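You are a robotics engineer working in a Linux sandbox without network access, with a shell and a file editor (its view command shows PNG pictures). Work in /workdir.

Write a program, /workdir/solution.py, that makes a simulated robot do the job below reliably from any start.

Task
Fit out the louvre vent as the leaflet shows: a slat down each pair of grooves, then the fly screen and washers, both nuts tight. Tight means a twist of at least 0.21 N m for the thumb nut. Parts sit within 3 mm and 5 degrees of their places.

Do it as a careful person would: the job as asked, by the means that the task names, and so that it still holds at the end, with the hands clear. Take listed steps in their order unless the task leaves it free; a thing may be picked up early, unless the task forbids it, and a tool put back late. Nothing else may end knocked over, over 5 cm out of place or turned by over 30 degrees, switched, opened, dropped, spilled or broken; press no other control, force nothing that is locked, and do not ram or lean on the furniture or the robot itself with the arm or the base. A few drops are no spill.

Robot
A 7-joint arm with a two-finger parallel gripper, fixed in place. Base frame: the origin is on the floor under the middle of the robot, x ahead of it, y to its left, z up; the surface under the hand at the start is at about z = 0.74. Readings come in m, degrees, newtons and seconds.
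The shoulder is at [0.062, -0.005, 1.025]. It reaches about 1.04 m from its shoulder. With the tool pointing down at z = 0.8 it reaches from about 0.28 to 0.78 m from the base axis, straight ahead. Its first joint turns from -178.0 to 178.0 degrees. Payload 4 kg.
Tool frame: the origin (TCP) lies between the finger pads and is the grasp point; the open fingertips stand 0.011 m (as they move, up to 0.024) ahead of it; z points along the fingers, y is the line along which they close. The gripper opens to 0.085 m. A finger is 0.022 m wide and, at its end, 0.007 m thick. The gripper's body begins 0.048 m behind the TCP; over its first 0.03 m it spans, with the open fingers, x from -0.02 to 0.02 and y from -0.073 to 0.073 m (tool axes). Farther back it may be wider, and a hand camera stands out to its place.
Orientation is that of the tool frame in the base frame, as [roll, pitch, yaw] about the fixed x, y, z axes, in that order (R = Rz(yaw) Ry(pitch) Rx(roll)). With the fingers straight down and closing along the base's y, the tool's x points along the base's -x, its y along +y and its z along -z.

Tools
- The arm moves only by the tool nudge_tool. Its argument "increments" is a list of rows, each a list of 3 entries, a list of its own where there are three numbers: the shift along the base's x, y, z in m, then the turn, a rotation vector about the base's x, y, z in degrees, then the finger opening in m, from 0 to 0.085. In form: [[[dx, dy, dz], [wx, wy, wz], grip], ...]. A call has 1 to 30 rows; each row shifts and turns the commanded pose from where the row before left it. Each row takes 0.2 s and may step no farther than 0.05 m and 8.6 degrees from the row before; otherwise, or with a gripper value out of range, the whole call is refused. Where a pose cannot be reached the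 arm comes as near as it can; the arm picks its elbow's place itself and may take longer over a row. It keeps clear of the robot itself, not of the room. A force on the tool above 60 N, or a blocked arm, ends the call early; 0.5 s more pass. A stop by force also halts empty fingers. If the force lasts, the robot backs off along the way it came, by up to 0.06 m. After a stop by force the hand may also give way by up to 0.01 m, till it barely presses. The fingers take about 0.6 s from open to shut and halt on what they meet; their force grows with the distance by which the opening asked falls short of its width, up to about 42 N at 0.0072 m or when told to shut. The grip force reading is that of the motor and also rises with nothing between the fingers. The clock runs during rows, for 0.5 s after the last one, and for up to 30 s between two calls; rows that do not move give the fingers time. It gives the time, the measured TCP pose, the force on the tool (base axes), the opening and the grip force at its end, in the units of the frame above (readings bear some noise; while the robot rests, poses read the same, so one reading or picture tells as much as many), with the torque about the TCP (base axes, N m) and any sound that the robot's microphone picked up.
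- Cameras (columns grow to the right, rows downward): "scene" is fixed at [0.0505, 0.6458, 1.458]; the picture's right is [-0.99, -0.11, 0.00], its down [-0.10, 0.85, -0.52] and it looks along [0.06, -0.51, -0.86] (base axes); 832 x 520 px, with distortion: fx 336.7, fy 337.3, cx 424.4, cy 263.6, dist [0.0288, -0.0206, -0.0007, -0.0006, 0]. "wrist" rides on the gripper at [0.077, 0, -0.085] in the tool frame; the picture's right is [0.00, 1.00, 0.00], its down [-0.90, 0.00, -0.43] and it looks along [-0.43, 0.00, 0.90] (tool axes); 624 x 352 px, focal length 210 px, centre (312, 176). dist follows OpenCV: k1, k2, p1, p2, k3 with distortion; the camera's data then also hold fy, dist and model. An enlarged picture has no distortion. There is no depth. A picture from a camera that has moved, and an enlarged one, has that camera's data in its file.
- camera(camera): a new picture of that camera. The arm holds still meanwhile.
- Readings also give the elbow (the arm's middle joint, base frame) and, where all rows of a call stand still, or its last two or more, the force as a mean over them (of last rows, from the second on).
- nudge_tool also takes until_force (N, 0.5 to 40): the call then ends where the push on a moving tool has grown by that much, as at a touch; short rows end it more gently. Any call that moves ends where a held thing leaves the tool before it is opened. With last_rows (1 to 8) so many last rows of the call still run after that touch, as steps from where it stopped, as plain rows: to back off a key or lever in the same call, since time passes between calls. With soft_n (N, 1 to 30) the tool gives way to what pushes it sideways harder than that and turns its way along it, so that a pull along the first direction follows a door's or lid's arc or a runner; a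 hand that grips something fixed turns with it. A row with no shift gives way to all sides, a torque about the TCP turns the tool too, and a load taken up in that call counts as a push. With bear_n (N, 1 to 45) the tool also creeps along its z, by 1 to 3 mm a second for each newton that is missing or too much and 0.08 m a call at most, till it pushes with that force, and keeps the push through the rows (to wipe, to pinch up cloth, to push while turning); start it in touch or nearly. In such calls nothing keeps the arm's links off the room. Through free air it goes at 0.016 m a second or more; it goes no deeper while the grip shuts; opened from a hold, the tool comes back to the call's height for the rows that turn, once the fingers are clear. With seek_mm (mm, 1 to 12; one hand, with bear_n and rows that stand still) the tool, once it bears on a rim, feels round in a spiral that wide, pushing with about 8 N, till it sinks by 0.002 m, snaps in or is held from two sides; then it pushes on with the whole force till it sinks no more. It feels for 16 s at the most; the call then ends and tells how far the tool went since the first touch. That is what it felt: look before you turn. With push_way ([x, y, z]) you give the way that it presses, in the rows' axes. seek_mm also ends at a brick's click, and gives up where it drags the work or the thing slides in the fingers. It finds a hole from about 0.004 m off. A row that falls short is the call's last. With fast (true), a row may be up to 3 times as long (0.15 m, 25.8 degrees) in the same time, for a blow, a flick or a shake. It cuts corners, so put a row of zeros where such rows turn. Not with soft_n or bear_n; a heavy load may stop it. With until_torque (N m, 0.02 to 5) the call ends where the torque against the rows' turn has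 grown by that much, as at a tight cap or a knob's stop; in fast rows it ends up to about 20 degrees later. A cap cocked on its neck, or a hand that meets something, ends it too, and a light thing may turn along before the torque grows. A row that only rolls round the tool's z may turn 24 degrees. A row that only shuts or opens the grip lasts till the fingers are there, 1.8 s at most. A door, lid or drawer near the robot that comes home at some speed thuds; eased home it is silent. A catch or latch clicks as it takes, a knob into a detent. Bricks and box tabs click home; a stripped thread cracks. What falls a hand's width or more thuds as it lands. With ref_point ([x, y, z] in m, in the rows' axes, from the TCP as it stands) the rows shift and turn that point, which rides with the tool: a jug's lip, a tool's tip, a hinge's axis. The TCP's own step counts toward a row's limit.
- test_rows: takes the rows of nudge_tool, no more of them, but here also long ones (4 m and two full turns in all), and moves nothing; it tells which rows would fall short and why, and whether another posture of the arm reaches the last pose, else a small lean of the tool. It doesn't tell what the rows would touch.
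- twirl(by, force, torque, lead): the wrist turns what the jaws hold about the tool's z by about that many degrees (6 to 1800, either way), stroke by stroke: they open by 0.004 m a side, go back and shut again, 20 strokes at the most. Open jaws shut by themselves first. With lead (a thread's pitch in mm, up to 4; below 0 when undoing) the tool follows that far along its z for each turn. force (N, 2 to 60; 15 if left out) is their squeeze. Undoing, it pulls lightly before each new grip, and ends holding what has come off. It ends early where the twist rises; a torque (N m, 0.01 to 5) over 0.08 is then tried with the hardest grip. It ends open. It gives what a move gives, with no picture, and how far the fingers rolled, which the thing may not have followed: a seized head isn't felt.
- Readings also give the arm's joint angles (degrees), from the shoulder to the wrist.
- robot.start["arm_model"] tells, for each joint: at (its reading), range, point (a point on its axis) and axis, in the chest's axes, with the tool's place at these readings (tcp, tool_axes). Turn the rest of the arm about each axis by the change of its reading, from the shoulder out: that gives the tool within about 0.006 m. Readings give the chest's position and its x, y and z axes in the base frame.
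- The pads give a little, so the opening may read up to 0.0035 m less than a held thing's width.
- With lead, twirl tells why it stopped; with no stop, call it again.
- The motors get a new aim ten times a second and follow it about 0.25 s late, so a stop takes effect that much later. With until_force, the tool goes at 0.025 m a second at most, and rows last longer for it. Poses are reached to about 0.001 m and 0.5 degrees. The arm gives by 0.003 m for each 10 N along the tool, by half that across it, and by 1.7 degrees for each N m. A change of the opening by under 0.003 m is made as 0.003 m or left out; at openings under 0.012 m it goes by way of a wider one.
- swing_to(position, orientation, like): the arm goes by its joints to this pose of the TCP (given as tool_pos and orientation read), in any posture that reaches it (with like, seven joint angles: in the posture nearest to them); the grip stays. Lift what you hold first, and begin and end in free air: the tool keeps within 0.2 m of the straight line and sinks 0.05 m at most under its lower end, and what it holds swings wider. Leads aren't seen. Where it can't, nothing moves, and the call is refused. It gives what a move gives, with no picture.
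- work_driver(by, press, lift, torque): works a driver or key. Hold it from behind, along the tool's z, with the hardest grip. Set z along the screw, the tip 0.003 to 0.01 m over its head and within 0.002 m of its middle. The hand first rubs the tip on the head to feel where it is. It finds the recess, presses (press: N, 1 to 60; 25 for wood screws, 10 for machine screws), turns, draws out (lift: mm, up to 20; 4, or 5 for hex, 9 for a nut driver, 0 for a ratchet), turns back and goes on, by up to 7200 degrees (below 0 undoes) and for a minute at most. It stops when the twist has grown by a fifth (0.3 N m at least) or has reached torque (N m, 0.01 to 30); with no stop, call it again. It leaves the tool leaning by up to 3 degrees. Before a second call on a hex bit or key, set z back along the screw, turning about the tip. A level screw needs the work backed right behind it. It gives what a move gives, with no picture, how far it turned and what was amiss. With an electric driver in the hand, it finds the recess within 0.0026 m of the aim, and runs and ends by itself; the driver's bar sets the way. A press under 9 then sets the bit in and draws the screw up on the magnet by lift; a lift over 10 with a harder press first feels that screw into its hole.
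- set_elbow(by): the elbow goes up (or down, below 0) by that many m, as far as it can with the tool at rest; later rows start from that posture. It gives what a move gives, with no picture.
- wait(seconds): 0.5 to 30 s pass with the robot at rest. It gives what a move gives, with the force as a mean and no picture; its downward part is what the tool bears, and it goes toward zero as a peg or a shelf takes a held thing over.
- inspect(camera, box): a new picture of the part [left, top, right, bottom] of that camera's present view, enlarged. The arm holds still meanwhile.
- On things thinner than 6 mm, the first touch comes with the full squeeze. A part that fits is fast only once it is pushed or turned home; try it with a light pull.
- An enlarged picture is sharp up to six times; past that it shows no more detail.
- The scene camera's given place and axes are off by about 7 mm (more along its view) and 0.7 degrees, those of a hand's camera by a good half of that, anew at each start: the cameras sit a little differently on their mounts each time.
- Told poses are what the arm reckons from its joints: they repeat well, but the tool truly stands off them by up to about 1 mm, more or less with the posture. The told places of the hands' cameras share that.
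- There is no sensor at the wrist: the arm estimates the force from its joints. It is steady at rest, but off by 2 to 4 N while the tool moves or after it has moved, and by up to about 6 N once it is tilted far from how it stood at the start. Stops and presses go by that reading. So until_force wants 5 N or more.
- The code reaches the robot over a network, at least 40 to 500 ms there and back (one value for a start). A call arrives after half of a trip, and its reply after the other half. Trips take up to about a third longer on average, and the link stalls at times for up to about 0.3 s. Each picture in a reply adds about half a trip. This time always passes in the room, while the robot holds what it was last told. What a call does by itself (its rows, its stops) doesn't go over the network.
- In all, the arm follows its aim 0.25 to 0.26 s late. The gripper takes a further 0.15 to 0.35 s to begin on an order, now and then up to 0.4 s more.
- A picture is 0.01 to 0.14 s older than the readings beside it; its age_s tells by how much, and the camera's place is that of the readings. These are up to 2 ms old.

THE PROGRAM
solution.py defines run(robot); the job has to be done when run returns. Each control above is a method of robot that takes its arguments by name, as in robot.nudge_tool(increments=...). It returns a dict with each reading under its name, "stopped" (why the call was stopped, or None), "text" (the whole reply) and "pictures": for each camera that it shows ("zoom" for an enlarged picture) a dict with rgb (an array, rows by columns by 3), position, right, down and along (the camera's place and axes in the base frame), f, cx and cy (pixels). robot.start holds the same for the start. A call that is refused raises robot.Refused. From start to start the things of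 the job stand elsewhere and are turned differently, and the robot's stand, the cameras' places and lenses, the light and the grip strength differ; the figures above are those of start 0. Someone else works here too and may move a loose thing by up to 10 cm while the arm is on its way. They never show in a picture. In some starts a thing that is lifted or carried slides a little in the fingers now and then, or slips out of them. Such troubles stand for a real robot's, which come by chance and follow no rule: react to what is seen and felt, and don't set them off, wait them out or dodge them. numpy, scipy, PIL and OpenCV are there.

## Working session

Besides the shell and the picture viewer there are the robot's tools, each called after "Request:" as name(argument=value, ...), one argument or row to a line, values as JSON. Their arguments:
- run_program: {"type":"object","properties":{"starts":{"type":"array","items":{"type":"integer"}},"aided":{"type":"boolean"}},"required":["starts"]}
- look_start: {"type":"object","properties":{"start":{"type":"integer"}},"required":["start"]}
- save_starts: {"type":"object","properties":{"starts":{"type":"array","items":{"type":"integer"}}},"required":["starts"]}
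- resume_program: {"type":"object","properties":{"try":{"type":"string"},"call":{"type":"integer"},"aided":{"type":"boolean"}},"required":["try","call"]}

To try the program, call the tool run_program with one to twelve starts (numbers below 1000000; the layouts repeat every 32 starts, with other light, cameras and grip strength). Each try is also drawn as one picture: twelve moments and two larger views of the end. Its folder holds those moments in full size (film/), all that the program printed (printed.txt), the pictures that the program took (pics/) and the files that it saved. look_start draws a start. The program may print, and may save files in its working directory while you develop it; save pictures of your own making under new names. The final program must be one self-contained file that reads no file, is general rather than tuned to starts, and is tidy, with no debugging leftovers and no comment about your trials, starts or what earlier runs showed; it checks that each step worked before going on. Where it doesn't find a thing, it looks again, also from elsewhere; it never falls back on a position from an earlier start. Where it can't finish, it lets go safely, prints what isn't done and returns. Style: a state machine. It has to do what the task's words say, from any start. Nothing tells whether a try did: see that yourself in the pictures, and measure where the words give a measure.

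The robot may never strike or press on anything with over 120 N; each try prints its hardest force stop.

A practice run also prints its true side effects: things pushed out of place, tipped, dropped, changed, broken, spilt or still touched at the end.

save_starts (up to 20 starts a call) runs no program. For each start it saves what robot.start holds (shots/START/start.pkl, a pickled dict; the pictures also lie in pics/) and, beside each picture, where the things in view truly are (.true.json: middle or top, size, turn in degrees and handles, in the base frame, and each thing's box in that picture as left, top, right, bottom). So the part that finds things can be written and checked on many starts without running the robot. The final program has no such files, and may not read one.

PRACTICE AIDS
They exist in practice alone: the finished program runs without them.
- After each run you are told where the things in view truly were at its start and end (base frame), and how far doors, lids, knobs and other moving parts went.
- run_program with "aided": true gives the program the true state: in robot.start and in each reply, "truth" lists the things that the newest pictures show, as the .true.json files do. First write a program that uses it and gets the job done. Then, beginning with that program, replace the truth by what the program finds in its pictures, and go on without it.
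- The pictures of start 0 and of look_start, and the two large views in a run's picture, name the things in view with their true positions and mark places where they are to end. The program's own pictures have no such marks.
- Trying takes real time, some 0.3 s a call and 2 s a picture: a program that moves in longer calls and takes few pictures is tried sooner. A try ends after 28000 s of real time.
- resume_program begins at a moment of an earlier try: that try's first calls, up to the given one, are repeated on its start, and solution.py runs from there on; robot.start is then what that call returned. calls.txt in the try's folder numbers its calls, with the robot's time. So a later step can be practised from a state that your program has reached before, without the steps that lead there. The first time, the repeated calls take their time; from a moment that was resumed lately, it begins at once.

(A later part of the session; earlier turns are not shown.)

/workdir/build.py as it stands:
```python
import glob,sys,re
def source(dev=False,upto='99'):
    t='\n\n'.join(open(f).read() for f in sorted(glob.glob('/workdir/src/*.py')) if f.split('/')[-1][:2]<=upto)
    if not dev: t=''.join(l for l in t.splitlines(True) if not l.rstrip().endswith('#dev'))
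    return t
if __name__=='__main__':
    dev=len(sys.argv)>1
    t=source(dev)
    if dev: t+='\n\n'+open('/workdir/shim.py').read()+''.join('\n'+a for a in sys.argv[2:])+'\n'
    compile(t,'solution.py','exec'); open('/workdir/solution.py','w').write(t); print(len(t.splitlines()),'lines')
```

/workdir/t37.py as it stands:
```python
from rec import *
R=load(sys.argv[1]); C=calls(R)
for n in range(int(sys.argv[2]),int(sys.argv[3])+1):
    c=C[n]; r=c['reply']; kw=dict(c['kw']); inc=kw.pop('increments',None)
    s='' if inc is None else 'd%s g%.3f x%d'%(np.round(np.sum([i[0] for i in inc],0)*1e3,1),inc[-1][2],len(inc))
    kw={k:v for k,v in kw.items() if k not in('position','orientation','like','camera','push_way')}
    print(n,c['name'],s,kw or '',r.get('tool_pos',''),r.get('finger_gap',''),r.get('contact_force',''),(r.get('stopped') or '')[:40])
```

View /workdir/v2.png

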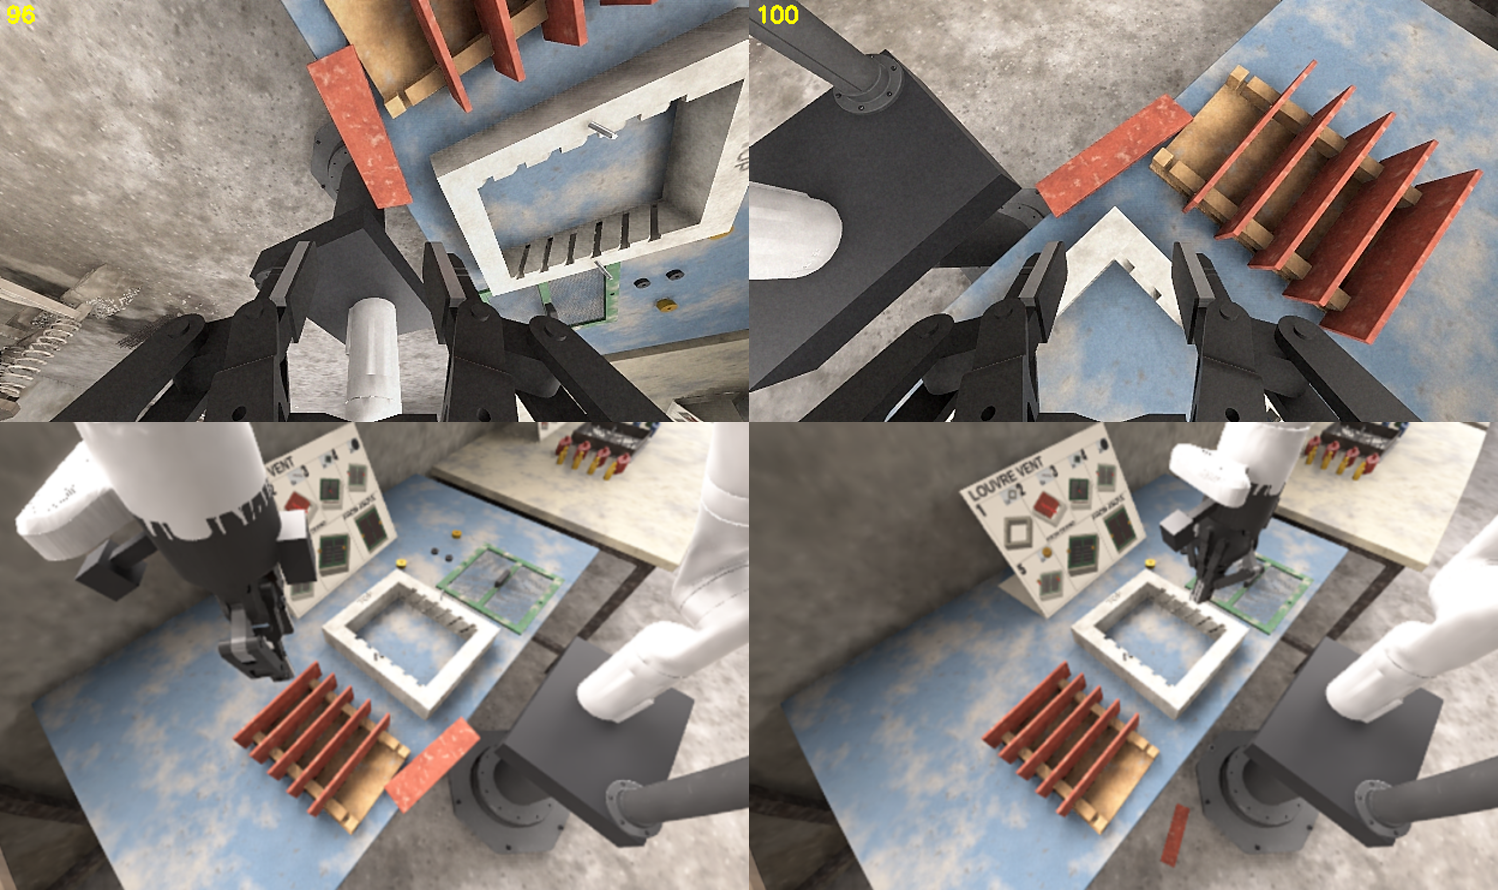

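```bash
cd /workdir; grep -E "red at|stray|slats |hidden" runs/032_start109/log.txt | sed -n 6,22p | cut -c1-200; cat src/35_slats.py; python t37.py 032_start109 353 401 | grep -E "camera|inspect" | awk '{print $1}' | tr '\n' ' '
```

```text
152 323s slats 4 1
152 323s STATE take_stray
366 735s hidden ()
366 735s red at [0.4190 0.1779 0.7702] 0.1434
382 782s stray [0.4167 0.1607 0.8026 101.05 -7.41 -77.13] -2435.08 0.0956 0.0001
386 801s red at [0.3905 0.2656 0.7702] 0.0831
400 835s stray [0.4110 0.1856 0.8066 -89.57 0.6676 -14.36] -1601.24 0.2173 0.0197
400 835s slats 1 1
400 835s STATE take_stray
423 906s hidden ()
423 906s red at [0.4340 0.1779 0.7702] 0.0488
427 920s red at [0.3954 0.2656 0.7702] 0.0795
441 954s stray [0.4121 0.1857 0.8060 -89.35 0.7788 -14.86] -1529.69 0.2141 0.0203
441 954s slats 1 1
441 954s STATE take_stray
464 1025s hidden ()
464 1025s red at [0.4290 0.1779 0.7702] 0.0543
# ---------------------------------------------------------------- finding slats

def racked_slats(views, middle, earlier):
    """The slats that stand upright in the rack, whose upper edges are at the height of `middle`.
    One that was seen earlier and may now be hidden under a fallen one still counts, if all is red there."""
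    slats, red = [], RedPatches(views)

    def is_new(pose):
        return all(abs(slat.into(pose.p)[1]) > 0.02 for slat in slats)

    def is_red(slat):
        return red.shares(slat, SLAT_BOX * [1, 1, 0.5])[1] < 0.2

    for _, pose in search(views, SLAT, middle, 0.2, np.arange(-90, 90, 1.5), 0.002, count=40):
        if is_new(pose):
            fit = Fit(views, SLAT_ASLANT, pose, (10, 10, 3, 0, 2, 4), 2.5)
            ends = fit.pose.out([[SLAT_HALF, 0, 0], [-SLAT_HALF, 0, 0]])
            slat = Pose.flat(*fit.pose.p[:2], middle[2], fit.pose.yaw)
            if fit.support > 0.75 and fit.doubt[0] < 2 and abs(ends[:, 2] - middle[2]).max() < 0.0025 and is_red(slat):
                slats.append(slat)
                note('racked', fit.pose.p, ends[:, 2], fit.support, fit.doubt[:6])  #dev
    note('hidden', [red.shares(slat, SLAT_BOX * [1, 1, 0.5]) for slat in earlier if is_new(slat)])  #dev
    return slats + [slat for slat in earlier if is_new(slat) and is_red(slat)]


class RedPatches:
    """The red in some views that no known slat accounts for. A pixel counts up to 1 if it is such red,
    down to -1 if it is not red, and 0 if it tells nothing."""

    def __init__(self, views, known=(), vent=None):
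        self.views, self.maps = views, []
        for view in views:
            red = redness(view.rgb)
            votes = np.clip((red - np.median(red) - 0.19) / 0.08, -1, 1) * view.free
            for points in known:
                np.minimum(votes, 0, out=votes, where=cv2.dilate(view.silhouette(points), np.ones((3, 3))) > 0)
            if vent:                           # it may hide part of a slat
                np.maximum(votes, -0.3, out=votes, where=view.silhouette(vent.out(corners(VENT_BOX))) > 0)
            self.maps.append(votes)

    def densest(self, centre, reach):
        """Where most of the red is, at the height of `centre`, and about how many slats' worth."""
        plane = plan_grid(centre, centre[2], reach, 0.005)
        seen = sum(view.colours(plane)[1] for view in self.views)
        red = sum(sample(np.maximum(votes, 0), view.project(plane)) * view.colours(plane)[1]
                  for view, votes in zip(self.views, self.maps))
        near = cv2.GaussianBlur(np.float32((red / np.maximum(seen, 1)) ** 2), (0, 0), 12)
        return plane.reshape(-1, 3)[near.argmax()], near.max() / 0.3

    def shares(self, slat, box=SLAT_BOX):
        """How much of a slat's silhouettes is such red, and how much is not red at all."""
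        votes = np.concatenate([votes[view.silhouette(slat.out(corners(box))) > 0]
                                for view, votes in zip(self.views, self.maps)] + [[0]])
        return np.mean(votes > 0.5), np.mean(votes < -0.5)

    def stray_slat(self, near, table):
        """A slat in any pose near a place, whose silhouettes cover most of the red; or None."""

        def pose(x):
            return Pose(x[:3], turn("ZYX", x[3:])) * Pose(SLAT_WIDE / 2 * UP)

        def cost(x):
            points = pose(x).out(SLAT_CORNERS)
            masks = [view.silhouette(points) for view in self.views]
            return (1e6 * max(0.0, table - points[:, 2].min())
                    - sum(cv2.mean(votes, mask)[0] * cv2.countNonZero(mask) for votes, mask in zip(self.maps, masks)))

        bounds = [(near[0] - 0.08, near[0] + 0.08), (near[1] - 0.08, near[1] + 0.08), (table, table + 0.09),
                  (-120, 120), (-40, 40), (-120, 120)]
        best = min((differential_evolution(cost, bounds, popsize=8, maxiter=80, tol=0.002, recombination=0.9,
                                           seed=seed, polish=False) for seed in range(4)), key=lambda found: found.fun)
        red, other = self.shares(pose(best.x))
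        note("stray", best.x, best.fun, red, other)  #dev
        return pose(best.x) if red > 0.15 and other < 0.15 else None
353 356 359 362 366 372 376 378 382 386 390 394 396 400 
```

```bash
cd /workdir; python lg.py 032_start103 | cut -c1-260 | tail -32; cat src/30_bench.py src/15_hand.py
```

```text
458 1108s check_slat | height 2 -0.49 | 
468 1133s find_slats | hidden () | red at [0.4811 0.3401 0.7698] 0.7549 | stray [0.4860 0.3380 0.7770 -70.41 -0.0811 -59.64] -18319.34 0.7721 0.0030 | slats 2 1 | 
502 1220s choose_slat | plan 3 slat loose 0 (35 0.0150 0.0300 0 0.0300 51.98 116.42) | 
502 1220s take_stray | scoop 0.0061 [-2.50 -0.3000 -0.3000] | scoop 0.0061 [-2.40 -0.4000 -0.4000] | 
512 1253s carry_slat | slat shift -7.02 | 
517 1263s square_slat | [stop r4] | touch [0.32 1.49 7.33] [1.60 1.30 0.40] | press [0.00 1.33 7.12] [0.19 -0.61 0.10] [1.00 0.90 14.00] | squared [-0.48 0.00 7.20] [-0.00 -0.61 -0.00] | press [0.50 1.18 -0.36] [0.46 -0.37 0.06] [-0.50 2.30 15.80] | squared [-
532 1291s carry_slat | slat shift 0.0581 | 
536 1297s insert_slat | enter 0.00 0.00 at 7.18 rise 0.02 tip 0.21 [-0.10 2.90 -0.10] | enter 0.00 0.03 at 29.78 rise -0.06 tip -0.43 [-0.20 3.10 0.10] | 
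552 1316s check_slat | height 3 -0.29 | 
562 1341s find_slats | hidden () | red at [0.4811 0.3401 0.7698] 0.7694 | stray [0.4861 0.3383 0.7767 109.44 0.1455 61.06] -18340.75 0.7699 0.0022 | slats 1 1 | 
596 1428s choose_slat | SETBACK no slat can be brought to its grooves | 
596 1428s recover | 
598 1448s find_vent | 
603 1457s find_slats | hidden () | red at [0.4811 0.3401 0.7698] 0.7620 | stray [0.4857 0.3380 0.7769 -70.67 -0.3962 -59.70] -18255.63 0.7737 0.0044 | slats 1 1 | 
638 1550s choose_slat | SETBACK no slat can be brought to its grooves | 
638 1550s recover | 
640 1570s find_vent | 
645 1579s find_slats | hidden () | red at [0.4811 0.3401 0.7698] 0.7683 | stray [0.4861 0.3382 0.7774 109.46 0.1243 60.22] -18188.05 0.7646 0.0025 | slats 1 1 | 
680 1671s choose_slat | SETBACK no slat can be brought to its grooves | 
680 1671s recover | 
682 1692s find_vent | 
687 1702s find_slats | hidden () | red at [0.4811 0.3401 0.7698] 0.7636 | stray [0.4860 0.3382 0.7775 -70.54 -0.3125 -61.00] -18284.44 0.7659 0.0039 | slats 1 1 | 
722 1794s choose_slat | SETBACK no slat can be brought to its grooves | 
722 1794s recover | 
724 1816s find_vent | 
729 1825s find_slats | hidden () | red at [0.4811 0.3401 0.7698] 0.7684 | stray [0.4859 0.3381 0.7771 -70.60 -0.5528 -60.24] -18317.19 0.7700 0.0035 | slats 1 1 | 
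764 1916s choose_slat | SETBACK no slat can be brought to its grooves | 
764 1916s recover | 
766 1937s find_vent | 
771 1946s find_slats | hidden () | red at [0.4811 0.3401 0.7698] 0.7629 | stray [0.4865 0.3380 0.7773 -70.52 -0.0635 -61.47] -18053.89 0.7560 0.0056 | slats 1 1 | 
806 2038s choose_slat | SETBACK no slat can be brought to its grooves | 
806 2038s give_up | END real 1620.49 cpu 323.31
# ---------------------------------------------------------------- what stands on the bench

def grid(low, high, step=0.006):
    """Points that fill a box."""
    axes = [np.linspace(a, b, 1 + int(np.ceil((b - a) / step))) for a, b in zip(low, high)]
    return np.stack(np.meshgrid(*axes), -1).reshape(-1, 3)


def vent_body():
    (u, v), (inner_u, inner_v) = VENT_OUTER, VENT_INNER
    top = grid((-u, -v, 0), (u, v, 0))
    rim = Outline.rectangle(VENT_OUTER, ANY).points
    return np.vstack([top[(abs(top[:, 0]) > inner_u) | (abs(top[:, 1]) > inner_v)],
                      Outline.rectangle(VENT_INNER, ANY).points, rim - 0.02 * UP, rim - 0.04 * UP]
                     + [grid((-0.003, v - 0.003, 0), (0.003, v + 0.003, STUD_HEIGHT)) for v in STUD_V])


def rack_body():
    """From the table under its middle, with x along the slats."""
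    x, y = RACK_HALF
    rail = grid((RAIL_SPAN[0], -y, RACK_FLOOR), (RAIL_SPAN[1], y, RAIL_HEIGHT), 0.01)
    return np.vstack([grid((-x, -y, RACK_FLOOR), (x, y, RACK_FLOOR), 0.009), rail, rail * [-1, 1, 1]])


VENT_BODY, RACK_BODY = vent_body(), rack_body()
VENT_BOX = np.array([[-VENT_OUTER[0], -VENT_OUTER[1], -VENT_HEIGHT], [*VENT_OUTER, 0]])
SLAT_BOX = np.array([[-SLAT_HALF, -SLAT_THICK / 2, -SLAT_WIDE], [SLAT_HALF, SLAT_THICK / 2, 0]])
SLAT_BODY, SLAT_CORNERS = grid(*SLAT_BOX), corners(SLAT_BOX)
SLAT_FACE = Pose([0, SLAT_THICK / 2, -SLAT_WIDE / 2], turn("x", -90))      # the middle of a face, z out of it
SLAT_FACE_BOX = np.array([[-SLAT_HALF, -SLAT_WIDE / 2, -SLAT_THICK], [SLAT_HALF, SLAT_WIDE / 2, 0]])
SCREEN_BOX = np.array([[-SCREEN_HALF, -SCREEN_HALF, -SCREEN_THICK], [SCREEN_HALF, SCREEN_HALF, 0]])
SCREEN_BARS = [np.array([[x0, y0, -SCREEN_THICK], [x1, y1, 0.0]]) for x0, y0, x1, y1 in [
    (-0.125, -0.125, 0.125, -0.103), (-0.125, 0.103, 0.125, 0.125), (-0.125, -0.008, 0.125, 0.008),
    (-0.125, -0.125, -0.107, 0.125), (0.107, -0.125, 0.125, 0.125)]]
HANDLE_BOX = np.array([[-HANDLE_HALF[0], -HANDLE_HALF[1], 0], [*HANDLE_HALF, HANDLE_HEIGHT]])
SCREEN_BODY = np.vstack([grid(low * [1, 1, 0], high) for low, high in SCREEN_BARS] + [grid(*HANDLE_BOX)])
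LEAFLET_BODY = grid((0, -LEAFLET_HALF, 0), (0, LEAFLET_HALF, LEAFLET_LENGTH), 0.012) @ turn("y", LEAFLET_LEAN).T


class Bench:
    """The things found so far, as points that the hand keeps clear of."""

    def __init__(self, shoulder):
        self.table = TABLE_Z
        ring = Outline.circle(0.05, ANY).points[::3] + shoulder
        self.bodies = {"robot": np.vstack([ring + z * UP for z in np.arange(-0.28, 0.06, 0.02)])}

    def put(self, name, pose, body):
        self.bodies[name] = pose.out(body)

    def remove(self, prefix):
        self.bodies = {name: body for name, body in self.bodies.items() if not name.startswith(prefix)}

    def named(self, prefix):
        return [body for name, body in self.bodies.items() if name.startswith(prefix)]

    def points(self, *ignored):
        return np.vstack([body for name, body in self.bodies.items() if name not in ignored])

    def clearance(self, pose, boxes, points, table=True):
        """How far boxes that ride with a pose stay from the points and, if asked, the table."""
        local = pose.into(points).astype(np.float32)
        local = local[((local > boxes.min((0, 1)) - 0.05) & (local < boxes.max((0, 1)) + 0.05)).all(1)]
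        middle, half = boxes.mean(1), (boxes[:, 1] - boxes[:, 0]) / 2
        outside = np.maximum(abs(local[:, None] - middle.astype(np.float32)) - half.astype(np.float32), 0)
        nearest = np.sqrt(np.min(np.einsum("nbk,nbk->nb", outside, outside), initial=0.05 ** 2))
        lowest = np.min(pose.out(middle)[:, 2] - half @ abs(pose.R[2]))
        return min(nearest, lowest - self.table) if table else nearest
# ---------------------------------------------------------------- the hand's shape

CAMERA_LEAN = 25.5                             # with this lean the camera looks straight down
CAMERA = Pose([0.0768, 0.0, -0.0847], turn("y", -CAMERA_LEAN) @ turn("z", 90))


def fingertip(gap):
    """How far the fingertips stand ahead of the TCP."""
    return float(np.interp(gap, [0.025, 0.04, 0.06, 0.085], [0.024, 0.0223, 0.0185, 0.011]))


def finger_boxes(gap):
    """The fingers and their links as boxes (lower and upper corner, tool axes)."""
    tip, inner = fingertip(gap), gap / 2
    left = [[[-0.011, inner, tip - 0.020], [0.011, inner + 0.008, tip]],
            [[-0.011, inner, tip - 0.038], [0.011, inner + 0.013, tip - 0.020]],
            [[-0.014, inner, tip - 0.046], [0.014, inner + 0.024, tip - 0.038]],
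            [[-0.020, inner, tip - 0.058], [0.020, inner + 0.033, tip - 0.046]],
            [[-0.020, 0.0, tip - 0.072], [0.020, min(inner + 0.046, 0.075), tip - 0.058]],
            [[-0.020, 0.0, -0.078], [0.020, 0.064 + 0.12 * gap, -0.048]]]
    return np.vstack([left, np.sort(np.array(left) * [1, -1, 1], 1)])


def hand_boxes(gap):
    """All of the hand up to the wrist: fingers, body, camera and forward arm link."""
    return np.vstack([finger_boxes(gap),
                      [[[-0.038, -0.055, -0.110], [0.038, 0.055, -0.072]],
                       [[-0.055, -0.045, -0.150], [0.045, 0.045, -0.110]],
                       [[0.060, -0.018, -0.118], [0.100, 0.018, -0.078]],
                       [[0.000, -0.047, -0.200], [0.085, 0.047, -0.135]],
                       [[-0.047, -0.047, -0.360], [0.047, 0.047, -0.150]]]])


def corners(box, margin=0.0):
    return np.array(list(itertools.product(*np.transpose(box) + [-margin, margin])))
```

```bash
cd /workdir; python t37.py 032_start103 562 597 | grep -E "camera|inspect" | awk '{print $1}' | tr '\n' ' '; python rec.py 032_start109 372 376 382 390 -raw; cp v1.png v2.png; python t37.py 032_start103 562 597 | grep -E "camera|inspect" | awk '{print $1}' | tail -4 | xargs -I{} echo -n "{} " > /tmp/ns; python rec.py 032_start103 $(cat /tmp/ns) -raw; python - <<'E'
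import cv2,numpy as np
a=cv2.imread('/workdir/v2.png'); b=cv2.imread('/workdir/v1.png')
cv2.imwrite('/workdir/v3.png',cv2.resize(np.vstack([a,b]),None,fx=0.85,fy=0.85,interpolation=cv2.INTER_AREA))
E
```

```text
562 565 569 572 577 584 588 591 596 
```

View /workdir/v3.png

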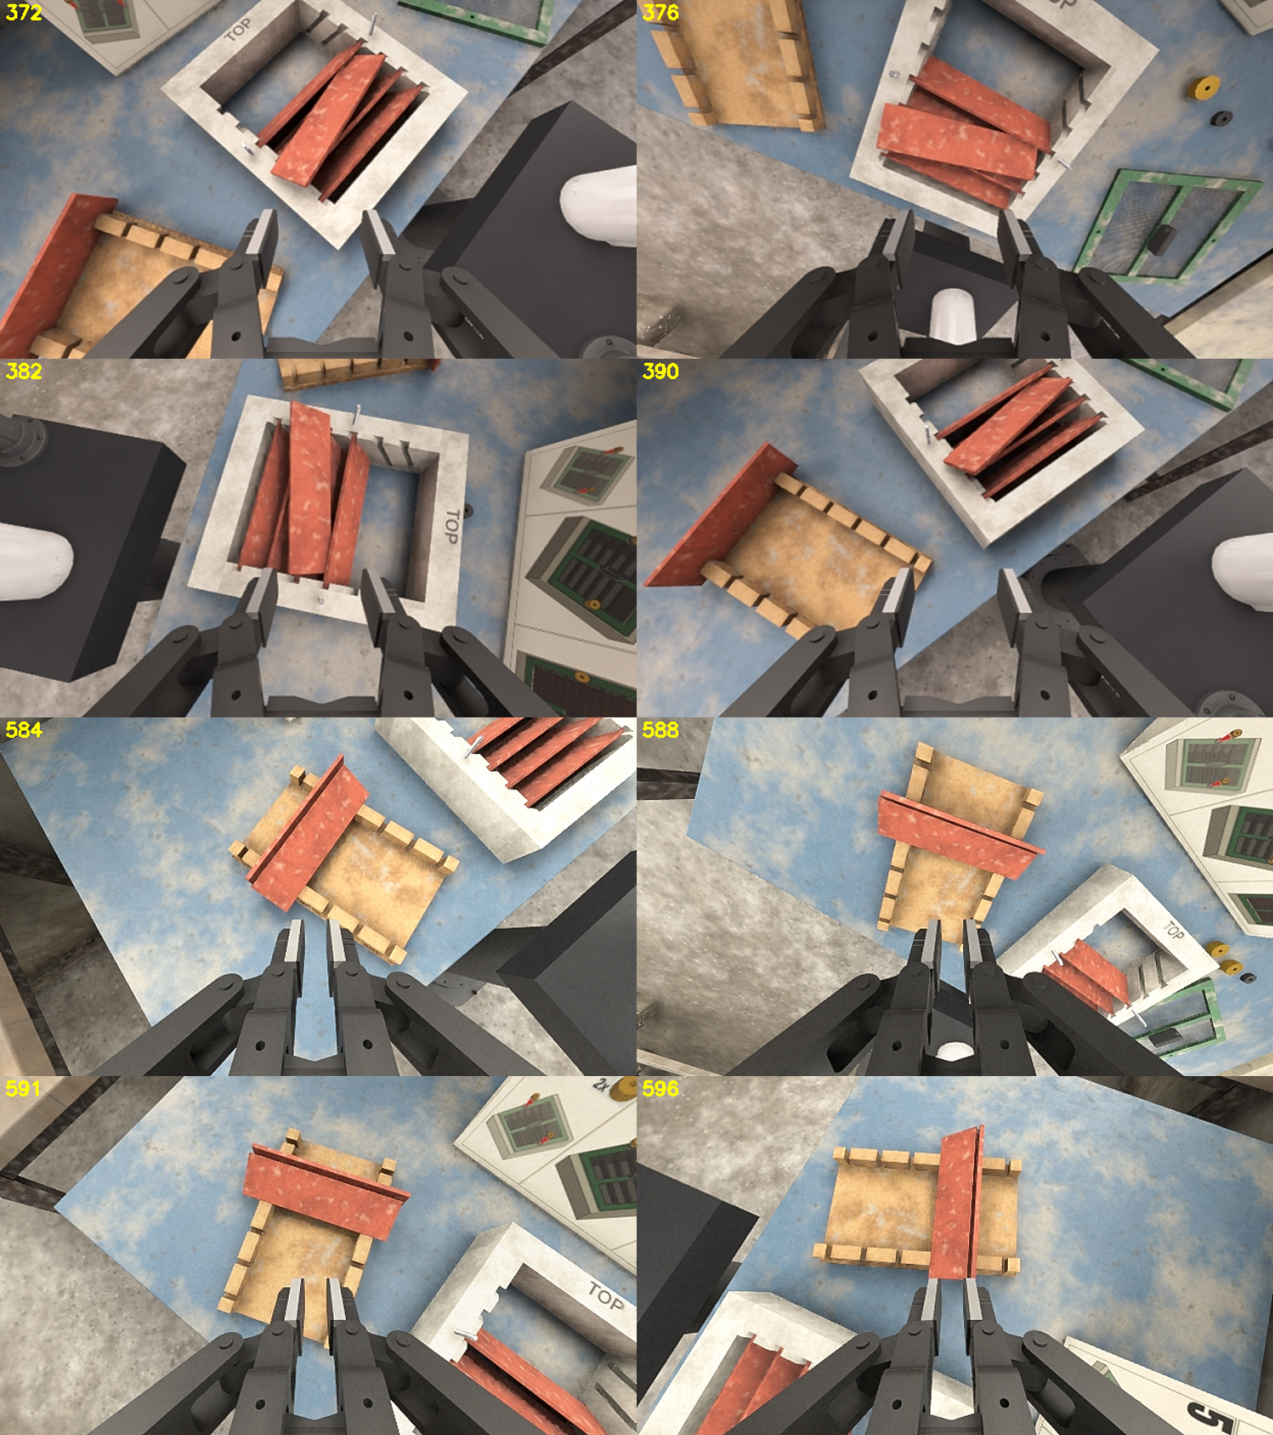

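```bash
cd /workdir; cat src/40_move.py; cat t34.py; sed -n 500,522p src/60_job.py
```

```text
# ---------------------------------------------------------------- moving and looking

class Setback(Exception):
    """A step did not go as planned."""


class Arm:
    """The robot's controls, and its latest readings."""

    def __init__(self, robot):
        self.robot = robot
        self.kin = Kinematics(robot.start)
        self.bench = Bench(self.kin.shoulder)
        self.seat = CAMERA                     # where the pictures tell the camera to be, in the tool's axes
        self.mount = np.zeros(6)               # how far it truly sits from there
        self.load = None                       # the held thing: its pose in the tool's axes, and its box
        self.sightings = []                    # the tool's reading and the camera's told pose, for each picture
        self.bias = np.zeros(6)                # from the readings to what the pictures tell
        self.read(robot.start)
        self.grip = min(self.gap, 0.085)
        self.wide = self.view(robot.start["pictures"]["wrist"])

    def read(self, reply):
        self.reading = Pose(reply["tool_pos"], turn("xyz", reply["orientation"]))
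        self.pose = Pose(self.reading.p + self.bias[:3], from_rotvec(self.bias[3:]) @ self.reading.R)
        self.joints = np.array(reply["joint angles"])
        self.gap = reply["finger_gap"]
        self.force = np.array(reply["contact_force"])
        self.stopped = reply["stopped"]
        if self.load and (self.gap < self.grip + 0.0005 or "left the tool" in (self.stopped or "")):
            self.load = None
            raise Setback("the part slipped out of the fingers")
        return not self.stopped

    # -- short straight moves; each tells whether it ran to its end

    def step(self, shift, spin=(0, 0, 0), stride=0.012, **options):
        count = int(max(1, np.ceil(np.linalg.norm(shift) / stride), np.ceil(np.linalg.norm(spin) / 5)))
        row = [(np.array(shift) / count).tolist(), (np.array(spin) / count).tolist(), float(self.grip)]
        return all(self.read(self.robot.nudge_tool(increments=[row] * min(30, count - done), **options))
                   for done in range(0, count, 30))

    def move(self, goal, share=1.0, **options):
        shift, spin = goal.p - self.pose.p, rotvec(goal.R @ self.pose.R.T)
        return self.step(share * shift, share * spin, **options) and self.is_at(goal)

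    def is_at(self, goal):
        return np.linalg.norm(goal.p - self.pose.p) < 0.005 and np.linalg.norm(rotvec(goal.R @ self.pose.R.T)) < 3

    def settle(self, goal, within=0.0003, point=(0, 0, 0)):
        """Works off what friction leaves of a move, until a point of the tool is where it should be."""
        for _ in range(6):
            if (np.linalg.norm(goal.out(point) - self.pose.out(point)) < within
                    and np.linalg.norm(rotvec(goal.R @ self.pose.R.T)) < within * 800):
                break
            if not self.move(goal, 0.6):
                return False
        return True

    def bear_down(self, force):
        """Presses down on what is under the tool, and goes on pressing."""
        rows = [[[0, 0, 0], [0, 0, 0], float(self.grip)]] * 15
        return self.read(self.robot.nudge_tool(increments=rows, bear_n=force, push_way=[0, 0, -1]))

    def jaws(self, opening):
        self.grip = opening
        self.step((0, 0, 0))
        if abs(self.gap - opening) > 0.0015:
            self.read(self.robot.wait(seconds=0.5))

    def release(self, opening):
        self.load = None
        self.jaws(opening)

    @property
    def held(self):
        """Where the held thing is."""
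        return self.pose * self.load[0]

    def hold(self, pose, box=None):
        """Notes where the held thing is found to be."""
        self.load = (self.pose.inverse() * pose, self.load[1] if box is None else box)

    def carrying(self, pose):
        """The tool's pose that puts the held thing at a pose."""
        return pose * self.load[0].inverse()

    # -- long moves

    def clearance(self, pose, points):
        """Room round the hand and its load at a pose."""
        room = self.bench.clearance(pose, hand_boxes(self.gap), points)
        if self.load:
            room = min(room, self.bench.clearance(pose * self.load[0], self.load[1][None], points))
        return room

    def detours(self, goal):
        """Rows of poses toward a goal: straight, then ever higher, and nearer to or farther from the robot."""
        first, last = (Rotation.from_matrix(pose.R * [1, -1, -1]).as_euler("ZXY", degrees=True)
                       for pose in (self.pose, goal))
        change = wrap(last - first)
        for lift, out in [(0, 0), (0.03, 0), (0.03, 0.04), (0.07, 0), (0.07, 0.06), (0.07, -0.06), (0.13, 0),
                          (0.13, 0.09), (0.13, -0.1), (0.2, 0), (0.2, -0.15), (0.3, -0.1)]:
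            for swept in (change + [full, 0, 0] for full in (0, -360, 360) if abs(change[0] + full) < 420):
                shares = np.linspace(0, 1, 4 + int(np.abs(swept).max() / 25 + np.linalg.norm(goal.p - self.pose.p) / 0.2))
                if lift:
                    shares = np.r_[0, np.linspace(0.03, 0.97, len(shares)), 1]
                poses = []
                for share in shares[1:-1]:
                    p = self.pose.p + share * (goal.p - self.pose.p) + lift * UP
                    poses.append(Pose(p + out * np.sin(np.pi * share) * along_bearing(self.kin.azimuth(p)),
                                      turn("ZXY", first + share * swept) * [1, -1, -1]))
                yield [self.pose, *poses, goal]

    def smoothest(self, poses, beyond):
        """The postures through a row of poses that turn the joints least and end well, with their cost."""
        ways, costs = [[self.joints]], np.zeros(1)
        for pose in poses:
            q, slack = self.kin.choices(pose, *(beyond if pose is poses[-1] else ()))
            jump = np.abs(q[:, None] - [way[-1] for way in ways])
            total = np.where(jump.max(2) < 60, costs + 0.02 * jump.sum(2), np.inf)
            ways = [ways[i] + [posture] for i, posture in zip(total.argmin(1), q)]
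            costs = np.where(slack > 2, total.min(1) + 0.3 * np.maximum(8 - slack, 0), np.inf)
        costs -= self.kin.merit(np.minimum(slack, 12) if self.load else slack)      # no long way round with a load
        return costs.min(), ways[costs.argmin()]

    def direct_ways(self, goal, *beyond):
        """Rows of poses and their postures that keep the hand more or less as it is, the smoothest first."""
        ways = [(*self.smoothest(poses[1:], beyond), poses) for poses in self.detours(goal)]
        return [(poses, way) for cost, way, poses in sorted(ways, key=lambda way: way[0]) if np.isfinite(cost)]

    def winding_ways(self, goal, *beyond):
        """Rows in which each joint turns evenly while the arm rears up, for a wrist that has to turn over."""
        last, slack = self.kin.posture(goal, *beyond)
        shares = np.linspace(0, 1, 6 + int(np.abs(last - self.joints).max() / 30))
        for rear in (10, 20, 30, 45) if slack > 2 else ():
            way = self.joints + np.outer(shares, last - self.joints)
            way[1:-1, [1, 3]] -= rear * np.array([1, 0.5])
            yield [*map(self.kin.tool, way[:-1]), goal], way

    def route(self, goal, ways):
        """The stops along the first of some ways on which the hand and its load have room, or None."""
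        points = self.bench.points()
        rooms = [self.clearance(pose, points) for pose in (self.pose, goal)]

        def is_clear(a, b):
            return np.abs(b - a).max() < 60 and all(
                self.clearance(self.kin.tool(q), points)
                > min(0.025, *(room - 0.004 + 0.0004 * np.abs(q - end).max() for end, room in zip((way[0], way[-1]), rooms)))
                for q in np.linspace(a, b, 3 + int(np.abs(b - a).max() / 3))[1:])

        for poses, way in ways:
            if all(map(is_clear, way, way[1:])):
                stops = [0]
                for i in range(1, len(way) - 1):
                    if not is_clear(way[stops[-1]], way[i + 1]):
                        stops.append(i)
                return [(poses[i], way[i]) for i in stops[1:] + [-1]]
        return None

    def travel(self, goal, *beyond):
        """Goes through free air to a pose, in a posture that also suits the poses beyond it."""
        route = self.route(goal, itertools.chain(self.direct_ways(goal, *beyond), self.winding_ways(goal, *beyond)))
        if not route:
            raise Setback("no clear way to the next place")
        self.follow(route)

    def follow(self, route):
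        for pose, q in route:
            self.swing(pose, q)
        note("travel", pose.p, "q", np.round(q).astype(int), "legs", len(route), "off", int(abs(self.joints - q).max()))  #dev

    def swing(self, goal, posture):
        angles = Rotation.from_matrix(goal.R).as_euler("xyz", degrees=True)
        try:
            arrived = self.read(self.robot.swing_to(position=goal.p.tolist(), orientation=angles.tolist(),
                                                    like=posture.tolist()))
        except self.robot.Refused:
            note("swing refused", self.joints, posture)  #dev
            arrived = self.move(goal, stride=0.025)
        if not (arrived and self.is_at(goal)):
            raise Setback("a move was cut short")

    # -- pictures

    def view_from(self, point, distance, heading, tilt=0.0):
        """The tool's pose from which a point shows above the fingers, `tilt` degrees off straight down."""
        axes = hand_axes(heading, CAMERA_LEAN + tilt - 14)
        return Pose(point - distance * hand_axes(heading, tilt)[:, 2] - axes @ CAMERA.p, axes)

    def can_stand(self, pose):
        return self.kin.posture(pose)[1] > 8 and self.clearance(pose, self.bench.points()) > 0.03

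    def try_look(self, pose, ways):
        route = self.can_stand(pose) and self.route(pose, ways(pose))
        if not route:
            return None
        self.follow(route)
        return self.look()

    def look_at(self, point, distance, *headings):
        """Goes to where the camera looks down on a point as nearly as it can, and takes a picture."""
        outward = self.kin.azimuth(point)
        for ways, tilt, heading in itertools.product((self.direct_ways, self.winding_ways), (0, 10, -10, 20, -20, 30),
                                                     (*headings, outward)):
            view = self.try_look(self.view_from(point, distance, heading, tilt), ways)
            if view:
                return view
        raise Setback("no place to look from")

    def look_round(self, point, distance):
        """Pictures of a point from the left, from the right, from this side and from as far over as may be."""
        views, outward = [], self.kin.azimuth(point)
        for choices in ([(-75, 25), (-55, 28), (-35, 32)], [(0, -12), (0, 0), (0, 10), (0, 18)],
                        [(0, 32), (0, 22), (0, -25)], [(75, 25), (55, 28), (35, 32)]):
            poses = [self.view_from(point, distance, outward + turned, tilt) for turned, tilt in choices]
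            views += itertools.islice(filter(None, (self.try_look(pose, self.direct_ways) for pose in poses)), 1)
        return views or [self.look_at(point, distance)]

    def view(self, picture, blur=0.7):
        """Takes in a picture. All places are reckoned as the pictures tell them, the tool's too."""
        view = View(picture, self.mount, self.gap, blur, self.seat)
        self.pose = view.tool
        self.sightings.append((self.reading, view.told))
        pairs = [(reading * self.seat, told) for reading, told in self.sightings]
        self.bias = np.median([np.r_[told.p - read.p, rotvec(told.R @ read.R.T)] for read, told in pairs], 0)
        note("view", view=view)  #dev
        return view

    def find_seat(self):
        """Of the gap between readings and pictures, the part that turns with the hand is the camera's seat."""
        axes = np.vstack([np.c_[reading.R, np.eye(3, 2)] for reading, _ in self.sightings])
        gaps = np.concatenate([told.p - reading.out(CAMERA.p) for reading, told in self.sightings])
        self.seat = CAMERA.shifted(np.linalg.lstsq(axes, gaps, rcond=None)[0][:3])
        note("seat", (self.seat.p - CAMERA.p) * 1e3)  #dev

    def look(self, blur=0.7):
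        return self.view(self.robot.camera(camera="wrist")["pictures"]["wrist"], blur)

    def zoom(self, point, times=6.0):
        """An enlarged picture round a point."""
        half = self.wide.size / times / 2
        middle = np.clip(self.wide.project(point, (self.pose * self.seat).adjusted(self.mount)), half, self.wide.size - half)
        box = np.round([*(middle - half), *(middle + half)]).astype(int).tolist()
        return self.view(self.robot.inspect(camera="wrist", box=box)["pictures"]["zoom"])
from t14 import *
def scene(tag,n,seated,strays,racked=()):
    R=load(tag); C=calls(R)
    class Rb: pass
    rb=Rb(); d=dict(R[0]['reply']); d['pictures']={c:dict(p,rgb=cv2.imdecode(p['rgb'],1)) for c,p in d['pictures'].items()}; rb.start=d
    job=Job(rb); job.seated=seated
    l=[l for l in open(folder(tag)+'/log.txt') if ' mount ' in l][-1]
    g=re.search(r'vent \[(.*?)\] (\S+)',l); job.set_vent(Pose.flat(*map(float,g[1].split()),float(g[2])))
    T={t['name']:t for r in R if r['kind']=='call' for t in r['reply'].get('truth',[])}
    t=T['slat rack']; job.rack=Pose.flat(*t['centre'][:2],0.74,t['yaw']); job.bench.put('rack',job.rack,RACK_BODY)
    t=T['leaflet']; c=np.array(t['centre']); yaw=t['yaw']+90
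    job.leaflet=Pose.flat(*(c-0.0704*along_bearing(yaw))[:2],0.74,yaw); job.bench.put('leaflet',job.leaflet,LEAFLET_BODY)
    for x in strays: job.note_slat(job.strays,Pose(x[:3],turn('ZYX',x[3:]))*Pose(SLAT_WIDE/2*UP))
    return job
if __name__=='__main__':
    job=scene('023_start43',304,2,[[0.3138,0.1558,0.8221,89.5,0.25,0.19]]); arm=job.arm
    print(plan_slat(arm,job.vent,2,job.strays))
    slat=list(job.strays.values())[0]; pts=arm.bench.points()
    for lean in (20,30,40,50,60):
      for s in ways_round(slat):
        grip=slat_grip(lean,0,0.022)
        out=[]
        for cant in (0,8,-8,12,-12):
            seat,op=canted(cant,0.022); way=[s*seat*Pose(b*UP)*grip for b in (0,.015,.03,.06)]
            out.append((round(arm.kin.posture(way[0],way[-1],way[0].shifted(SLAT_LIFT*UP))[1]),round(arm.kin.posture(way[0])[1]),round(1e3*min(arm.bench.clearance(t,hand_boxes(op),pts) for t in way))))
        print(lean,round(s.yaw),out)

    def slat_height(self, view, groove):
        """How far the higher end of the slat in a pair of grooves is from home, or None without a slat."""
        home = in_groove(self.vent, groove, 1, SLAT_SEATED)
        for rise in np.arange(0, 0.026, 0.005):
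            fit = Fit([view], SLAT_BROW, home * Pose(rise * UP), (0, 0.2, 4, 0, 2, 0), 2)
            rgb, seen = view.colours(fit.pose.out(grid((-0.09, 0, 0), (0.09, 0, 0))))
            height = home.into(fit.pose.out([SLAT_END, -SLAT_END]))[:, 2].max()
            if fit.support > 0.8 and fit.count > 20 and height < 0.03 and np.percentile(redness(rgb[seen]), 10) > 0.12:
                return height
        return None

    def press_slat(self):
        """Pushes a slat that has stuck on down its grooves, with the shut fingers."""
        arm, self.pressed = self.arm, True
        home = in_groove(self.vent, self.seated, 1, SLAT_SEATED)
        axes = hand_axes(self.vent.yaw + 90 * np.sign(wrap(arm.pose.yaw - self.vent.yaw)))
        above, down = (Pose(home.out(rise * UP) + fingertip(0) * UP, axes) for rise in (self.proud + 0.015, 0))
        arm.jaws(0.0)
        arm.travel(above.shifted(0.03 * UP), down)
        arm.move(above, until_force=10)
        arm.move(down, stride=0.004, until_force=12)
        arm.step(0.05 * UP)
```

```bash
cd /workdir; for f in runs/0{1,2}*/log.txt; do awk -v f=$f '/STATE/{s=$4} /SETBACK the part slipped/{p=1; st=s; n=$1} p&&/DROP at/{d=$0} p&&/ stray \[/{y=$0} p&&/ slats [0-9]/{ if (st ~ /slat|stray|edges/) print f, n, st, substr(d,index(d,"DROP")), "|", substr(y,index(y,"stray")), "|", $4,$5; p=0; y=""; d=""} p&&/STATE (find_rings|find_screen)/{p=0}' $f; done | cut -c1-240; sed -n 1,134p src/10_arm.py | grep -n "def "
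```

```text
runs/014_start21/log.txt 100 take_slat DROP at [0.4642 0.3805 0.8914] lifted [0.0005 0.0002 0.0795] carry_slat |  | 5 ([0.5099
runs/014_start5/log.txt 41 carry_slat DROP at [0.4615 0.4035 0.9075] lifted [-0.0166 -0.0346 0.0953] carry_slat |  | 5 ([0.5237
runs/014_start5/log.txt 281 take_slat DROP at [0.6607 0.4196 0.8513] lifted [-0.0003 -0.0001 0.0392] carry_slat |  | 1 ([0.6610
runs/014_start5/log.txt 321 take_slat DROP at [0.6610 0.4190 0.8927] lifted [0.0003 0.0002 0.0805] carry_slat |  | 0 ()
runs/015_start5/log.txt 60 take_slat DROP at [0.4788 0.4378 0.8400] lifted [0.0007 0.0001 0.0279] carry_slat |  | 6 0
runs/015_start5/log.txt 223 square_slat DROP at [0.4508 0.1428 0.8152] lifted [-0.0278 -0.2957 0.0021] carry_slat | stray [0.4990 0.1362 0.7742 76.52 16.77 90.15] -22974.69 0.9641 0.0000 | 5 1
runs/015_start5/log.txt 465 square_slat DROP at [0.4578 0.1458 0.8062] lifted [-0.0671 0.0116 -0.0161] carry_slat | stray [0.5095 0.1331 0.7731 56.35 16.31 -88.81] -22822.89 0.9625 0.0000 | 5 1
runs/023_start33/log.txt 308 square_slat DROP at [0.6229 0.0514 0.9055] lifted [0.0100 -0.2831 0.0985] carry_slat | stray [0.6954 0.0560 0.7526 -92.59 -4.26 92.30] -19440.17 0.9388 0.0081 | 1 1
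runs/023_start37/log.txt 310 carry_slat DROP at [0.6610 0.3720 0.9084] lifted [0.0019 -0.0494 0.1012] carry_slat | stray [0.6403 0.4228 0.7697 37.88 -0.1274 90.57] -22104.36 0.9596 0.0063 | 0 1
runs/023_start43/log.txt 264 square_slat DROP at [0.3048 0.1553 0.8749] lifted [-0.0867 -0.2855 0.0681] carry_slat | stray [0.3138 0.1558 0.8221 89.50 0.2536 0.1908] -11669.88 0.8328 0.0027 | 3 1
runs/024_start33/log.txt 345 take_slat DROP at [0.6589 0.3350 0.8540] lifted [0.0001 0.0003 0.0547] carry_slat |  | 1 0
runs/024_start37/log.txt 160 take_slat DROP at [0.4295 0.4441 0.8721] lifted [0.0000 -0.0004 0.0732] carry_slat |  | 4 0
runs/026_start60/log.txt 60 take_slat DROP at [0.3335 0.5085 0.8630] lifted [-0.0002 0.0009 0.0501] carry_slat | stray [0.3318 0.5105 0.7879 -83.95 -6.74 4.17] -10019.00 0.9087 0.0329 | 5 1
runs/026_start60/log.txt 418 carry_slat DROP at [0.4971 0.3880 0.9392] lifted [-0.0656 -0.1433 0.1416] carry_slat | stray [0.4828 0.3772 0.7712 -23.89 -0.9351 1.47] -8247.76 0.9312 0.0144 | 0 1
runs/027_start77/log.txt 62 carry_slat DROP at [0.2809 0.3570 0.8791] lifted [-0.0321 -0.0757 0.0671] carry_slat | stray [0.2758 0.3795 0.7557 -49.54 -5.39 -83.03] -19541.03 0.9104 0.0599 | 5 1
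runs/027_start86/log.txt 343 square_slat DROP at [0.3603 0.1514 0.8855] lifted [-0.1913 -0.2996 0.0875] carry_slat | stray [0.4034 0.1441 0.7958 87.47 -0.8709 96.97] -9699.03 0.3528 0.0000 | 3 1
runs/027_start87/log.txt 62 take_slat DROP at [0.3139 0.4236 0.8654] lifted [-0.0003 0.0001 0.0524] carry_slat |  | 6 0
runs/028_start89/log.txt 149 take_slat DROP at [0.3786 0.4842 0.8571] lifted [0.0005 -0.0001 0.0584] carry_slat |  | 5 0
6:def unit(v):
11:def turn(axis, degrees):
15:def rotvec(matrix):
19:def from_rotvec(degrees):
23:def wrap(degrees, period=360.0):
27:def bearing(v):
31:def along_bearing(degrees):
35:def hand_axes(heading, lean=0.0):
43:    def __init__(self, p, R=None):
48:    def flat(x, y, z, yaw):
51:    def __mul__(self, other):
54:    def inverse(self):
57:    def out(self, points):
60:    def into(self, points):
63:    def shifted(self, by):
66:    def adjusted(self, x):
71:    def yaw(self):
82:    def __init__(self, start):
91:    def azimuth(self, p):
94:    def postures(self, pose):
113:    def choices(self, *poses):
119:    def posture(self, *poses):
125:    def merit(self, slack):
128:    def tool(self, q):
```

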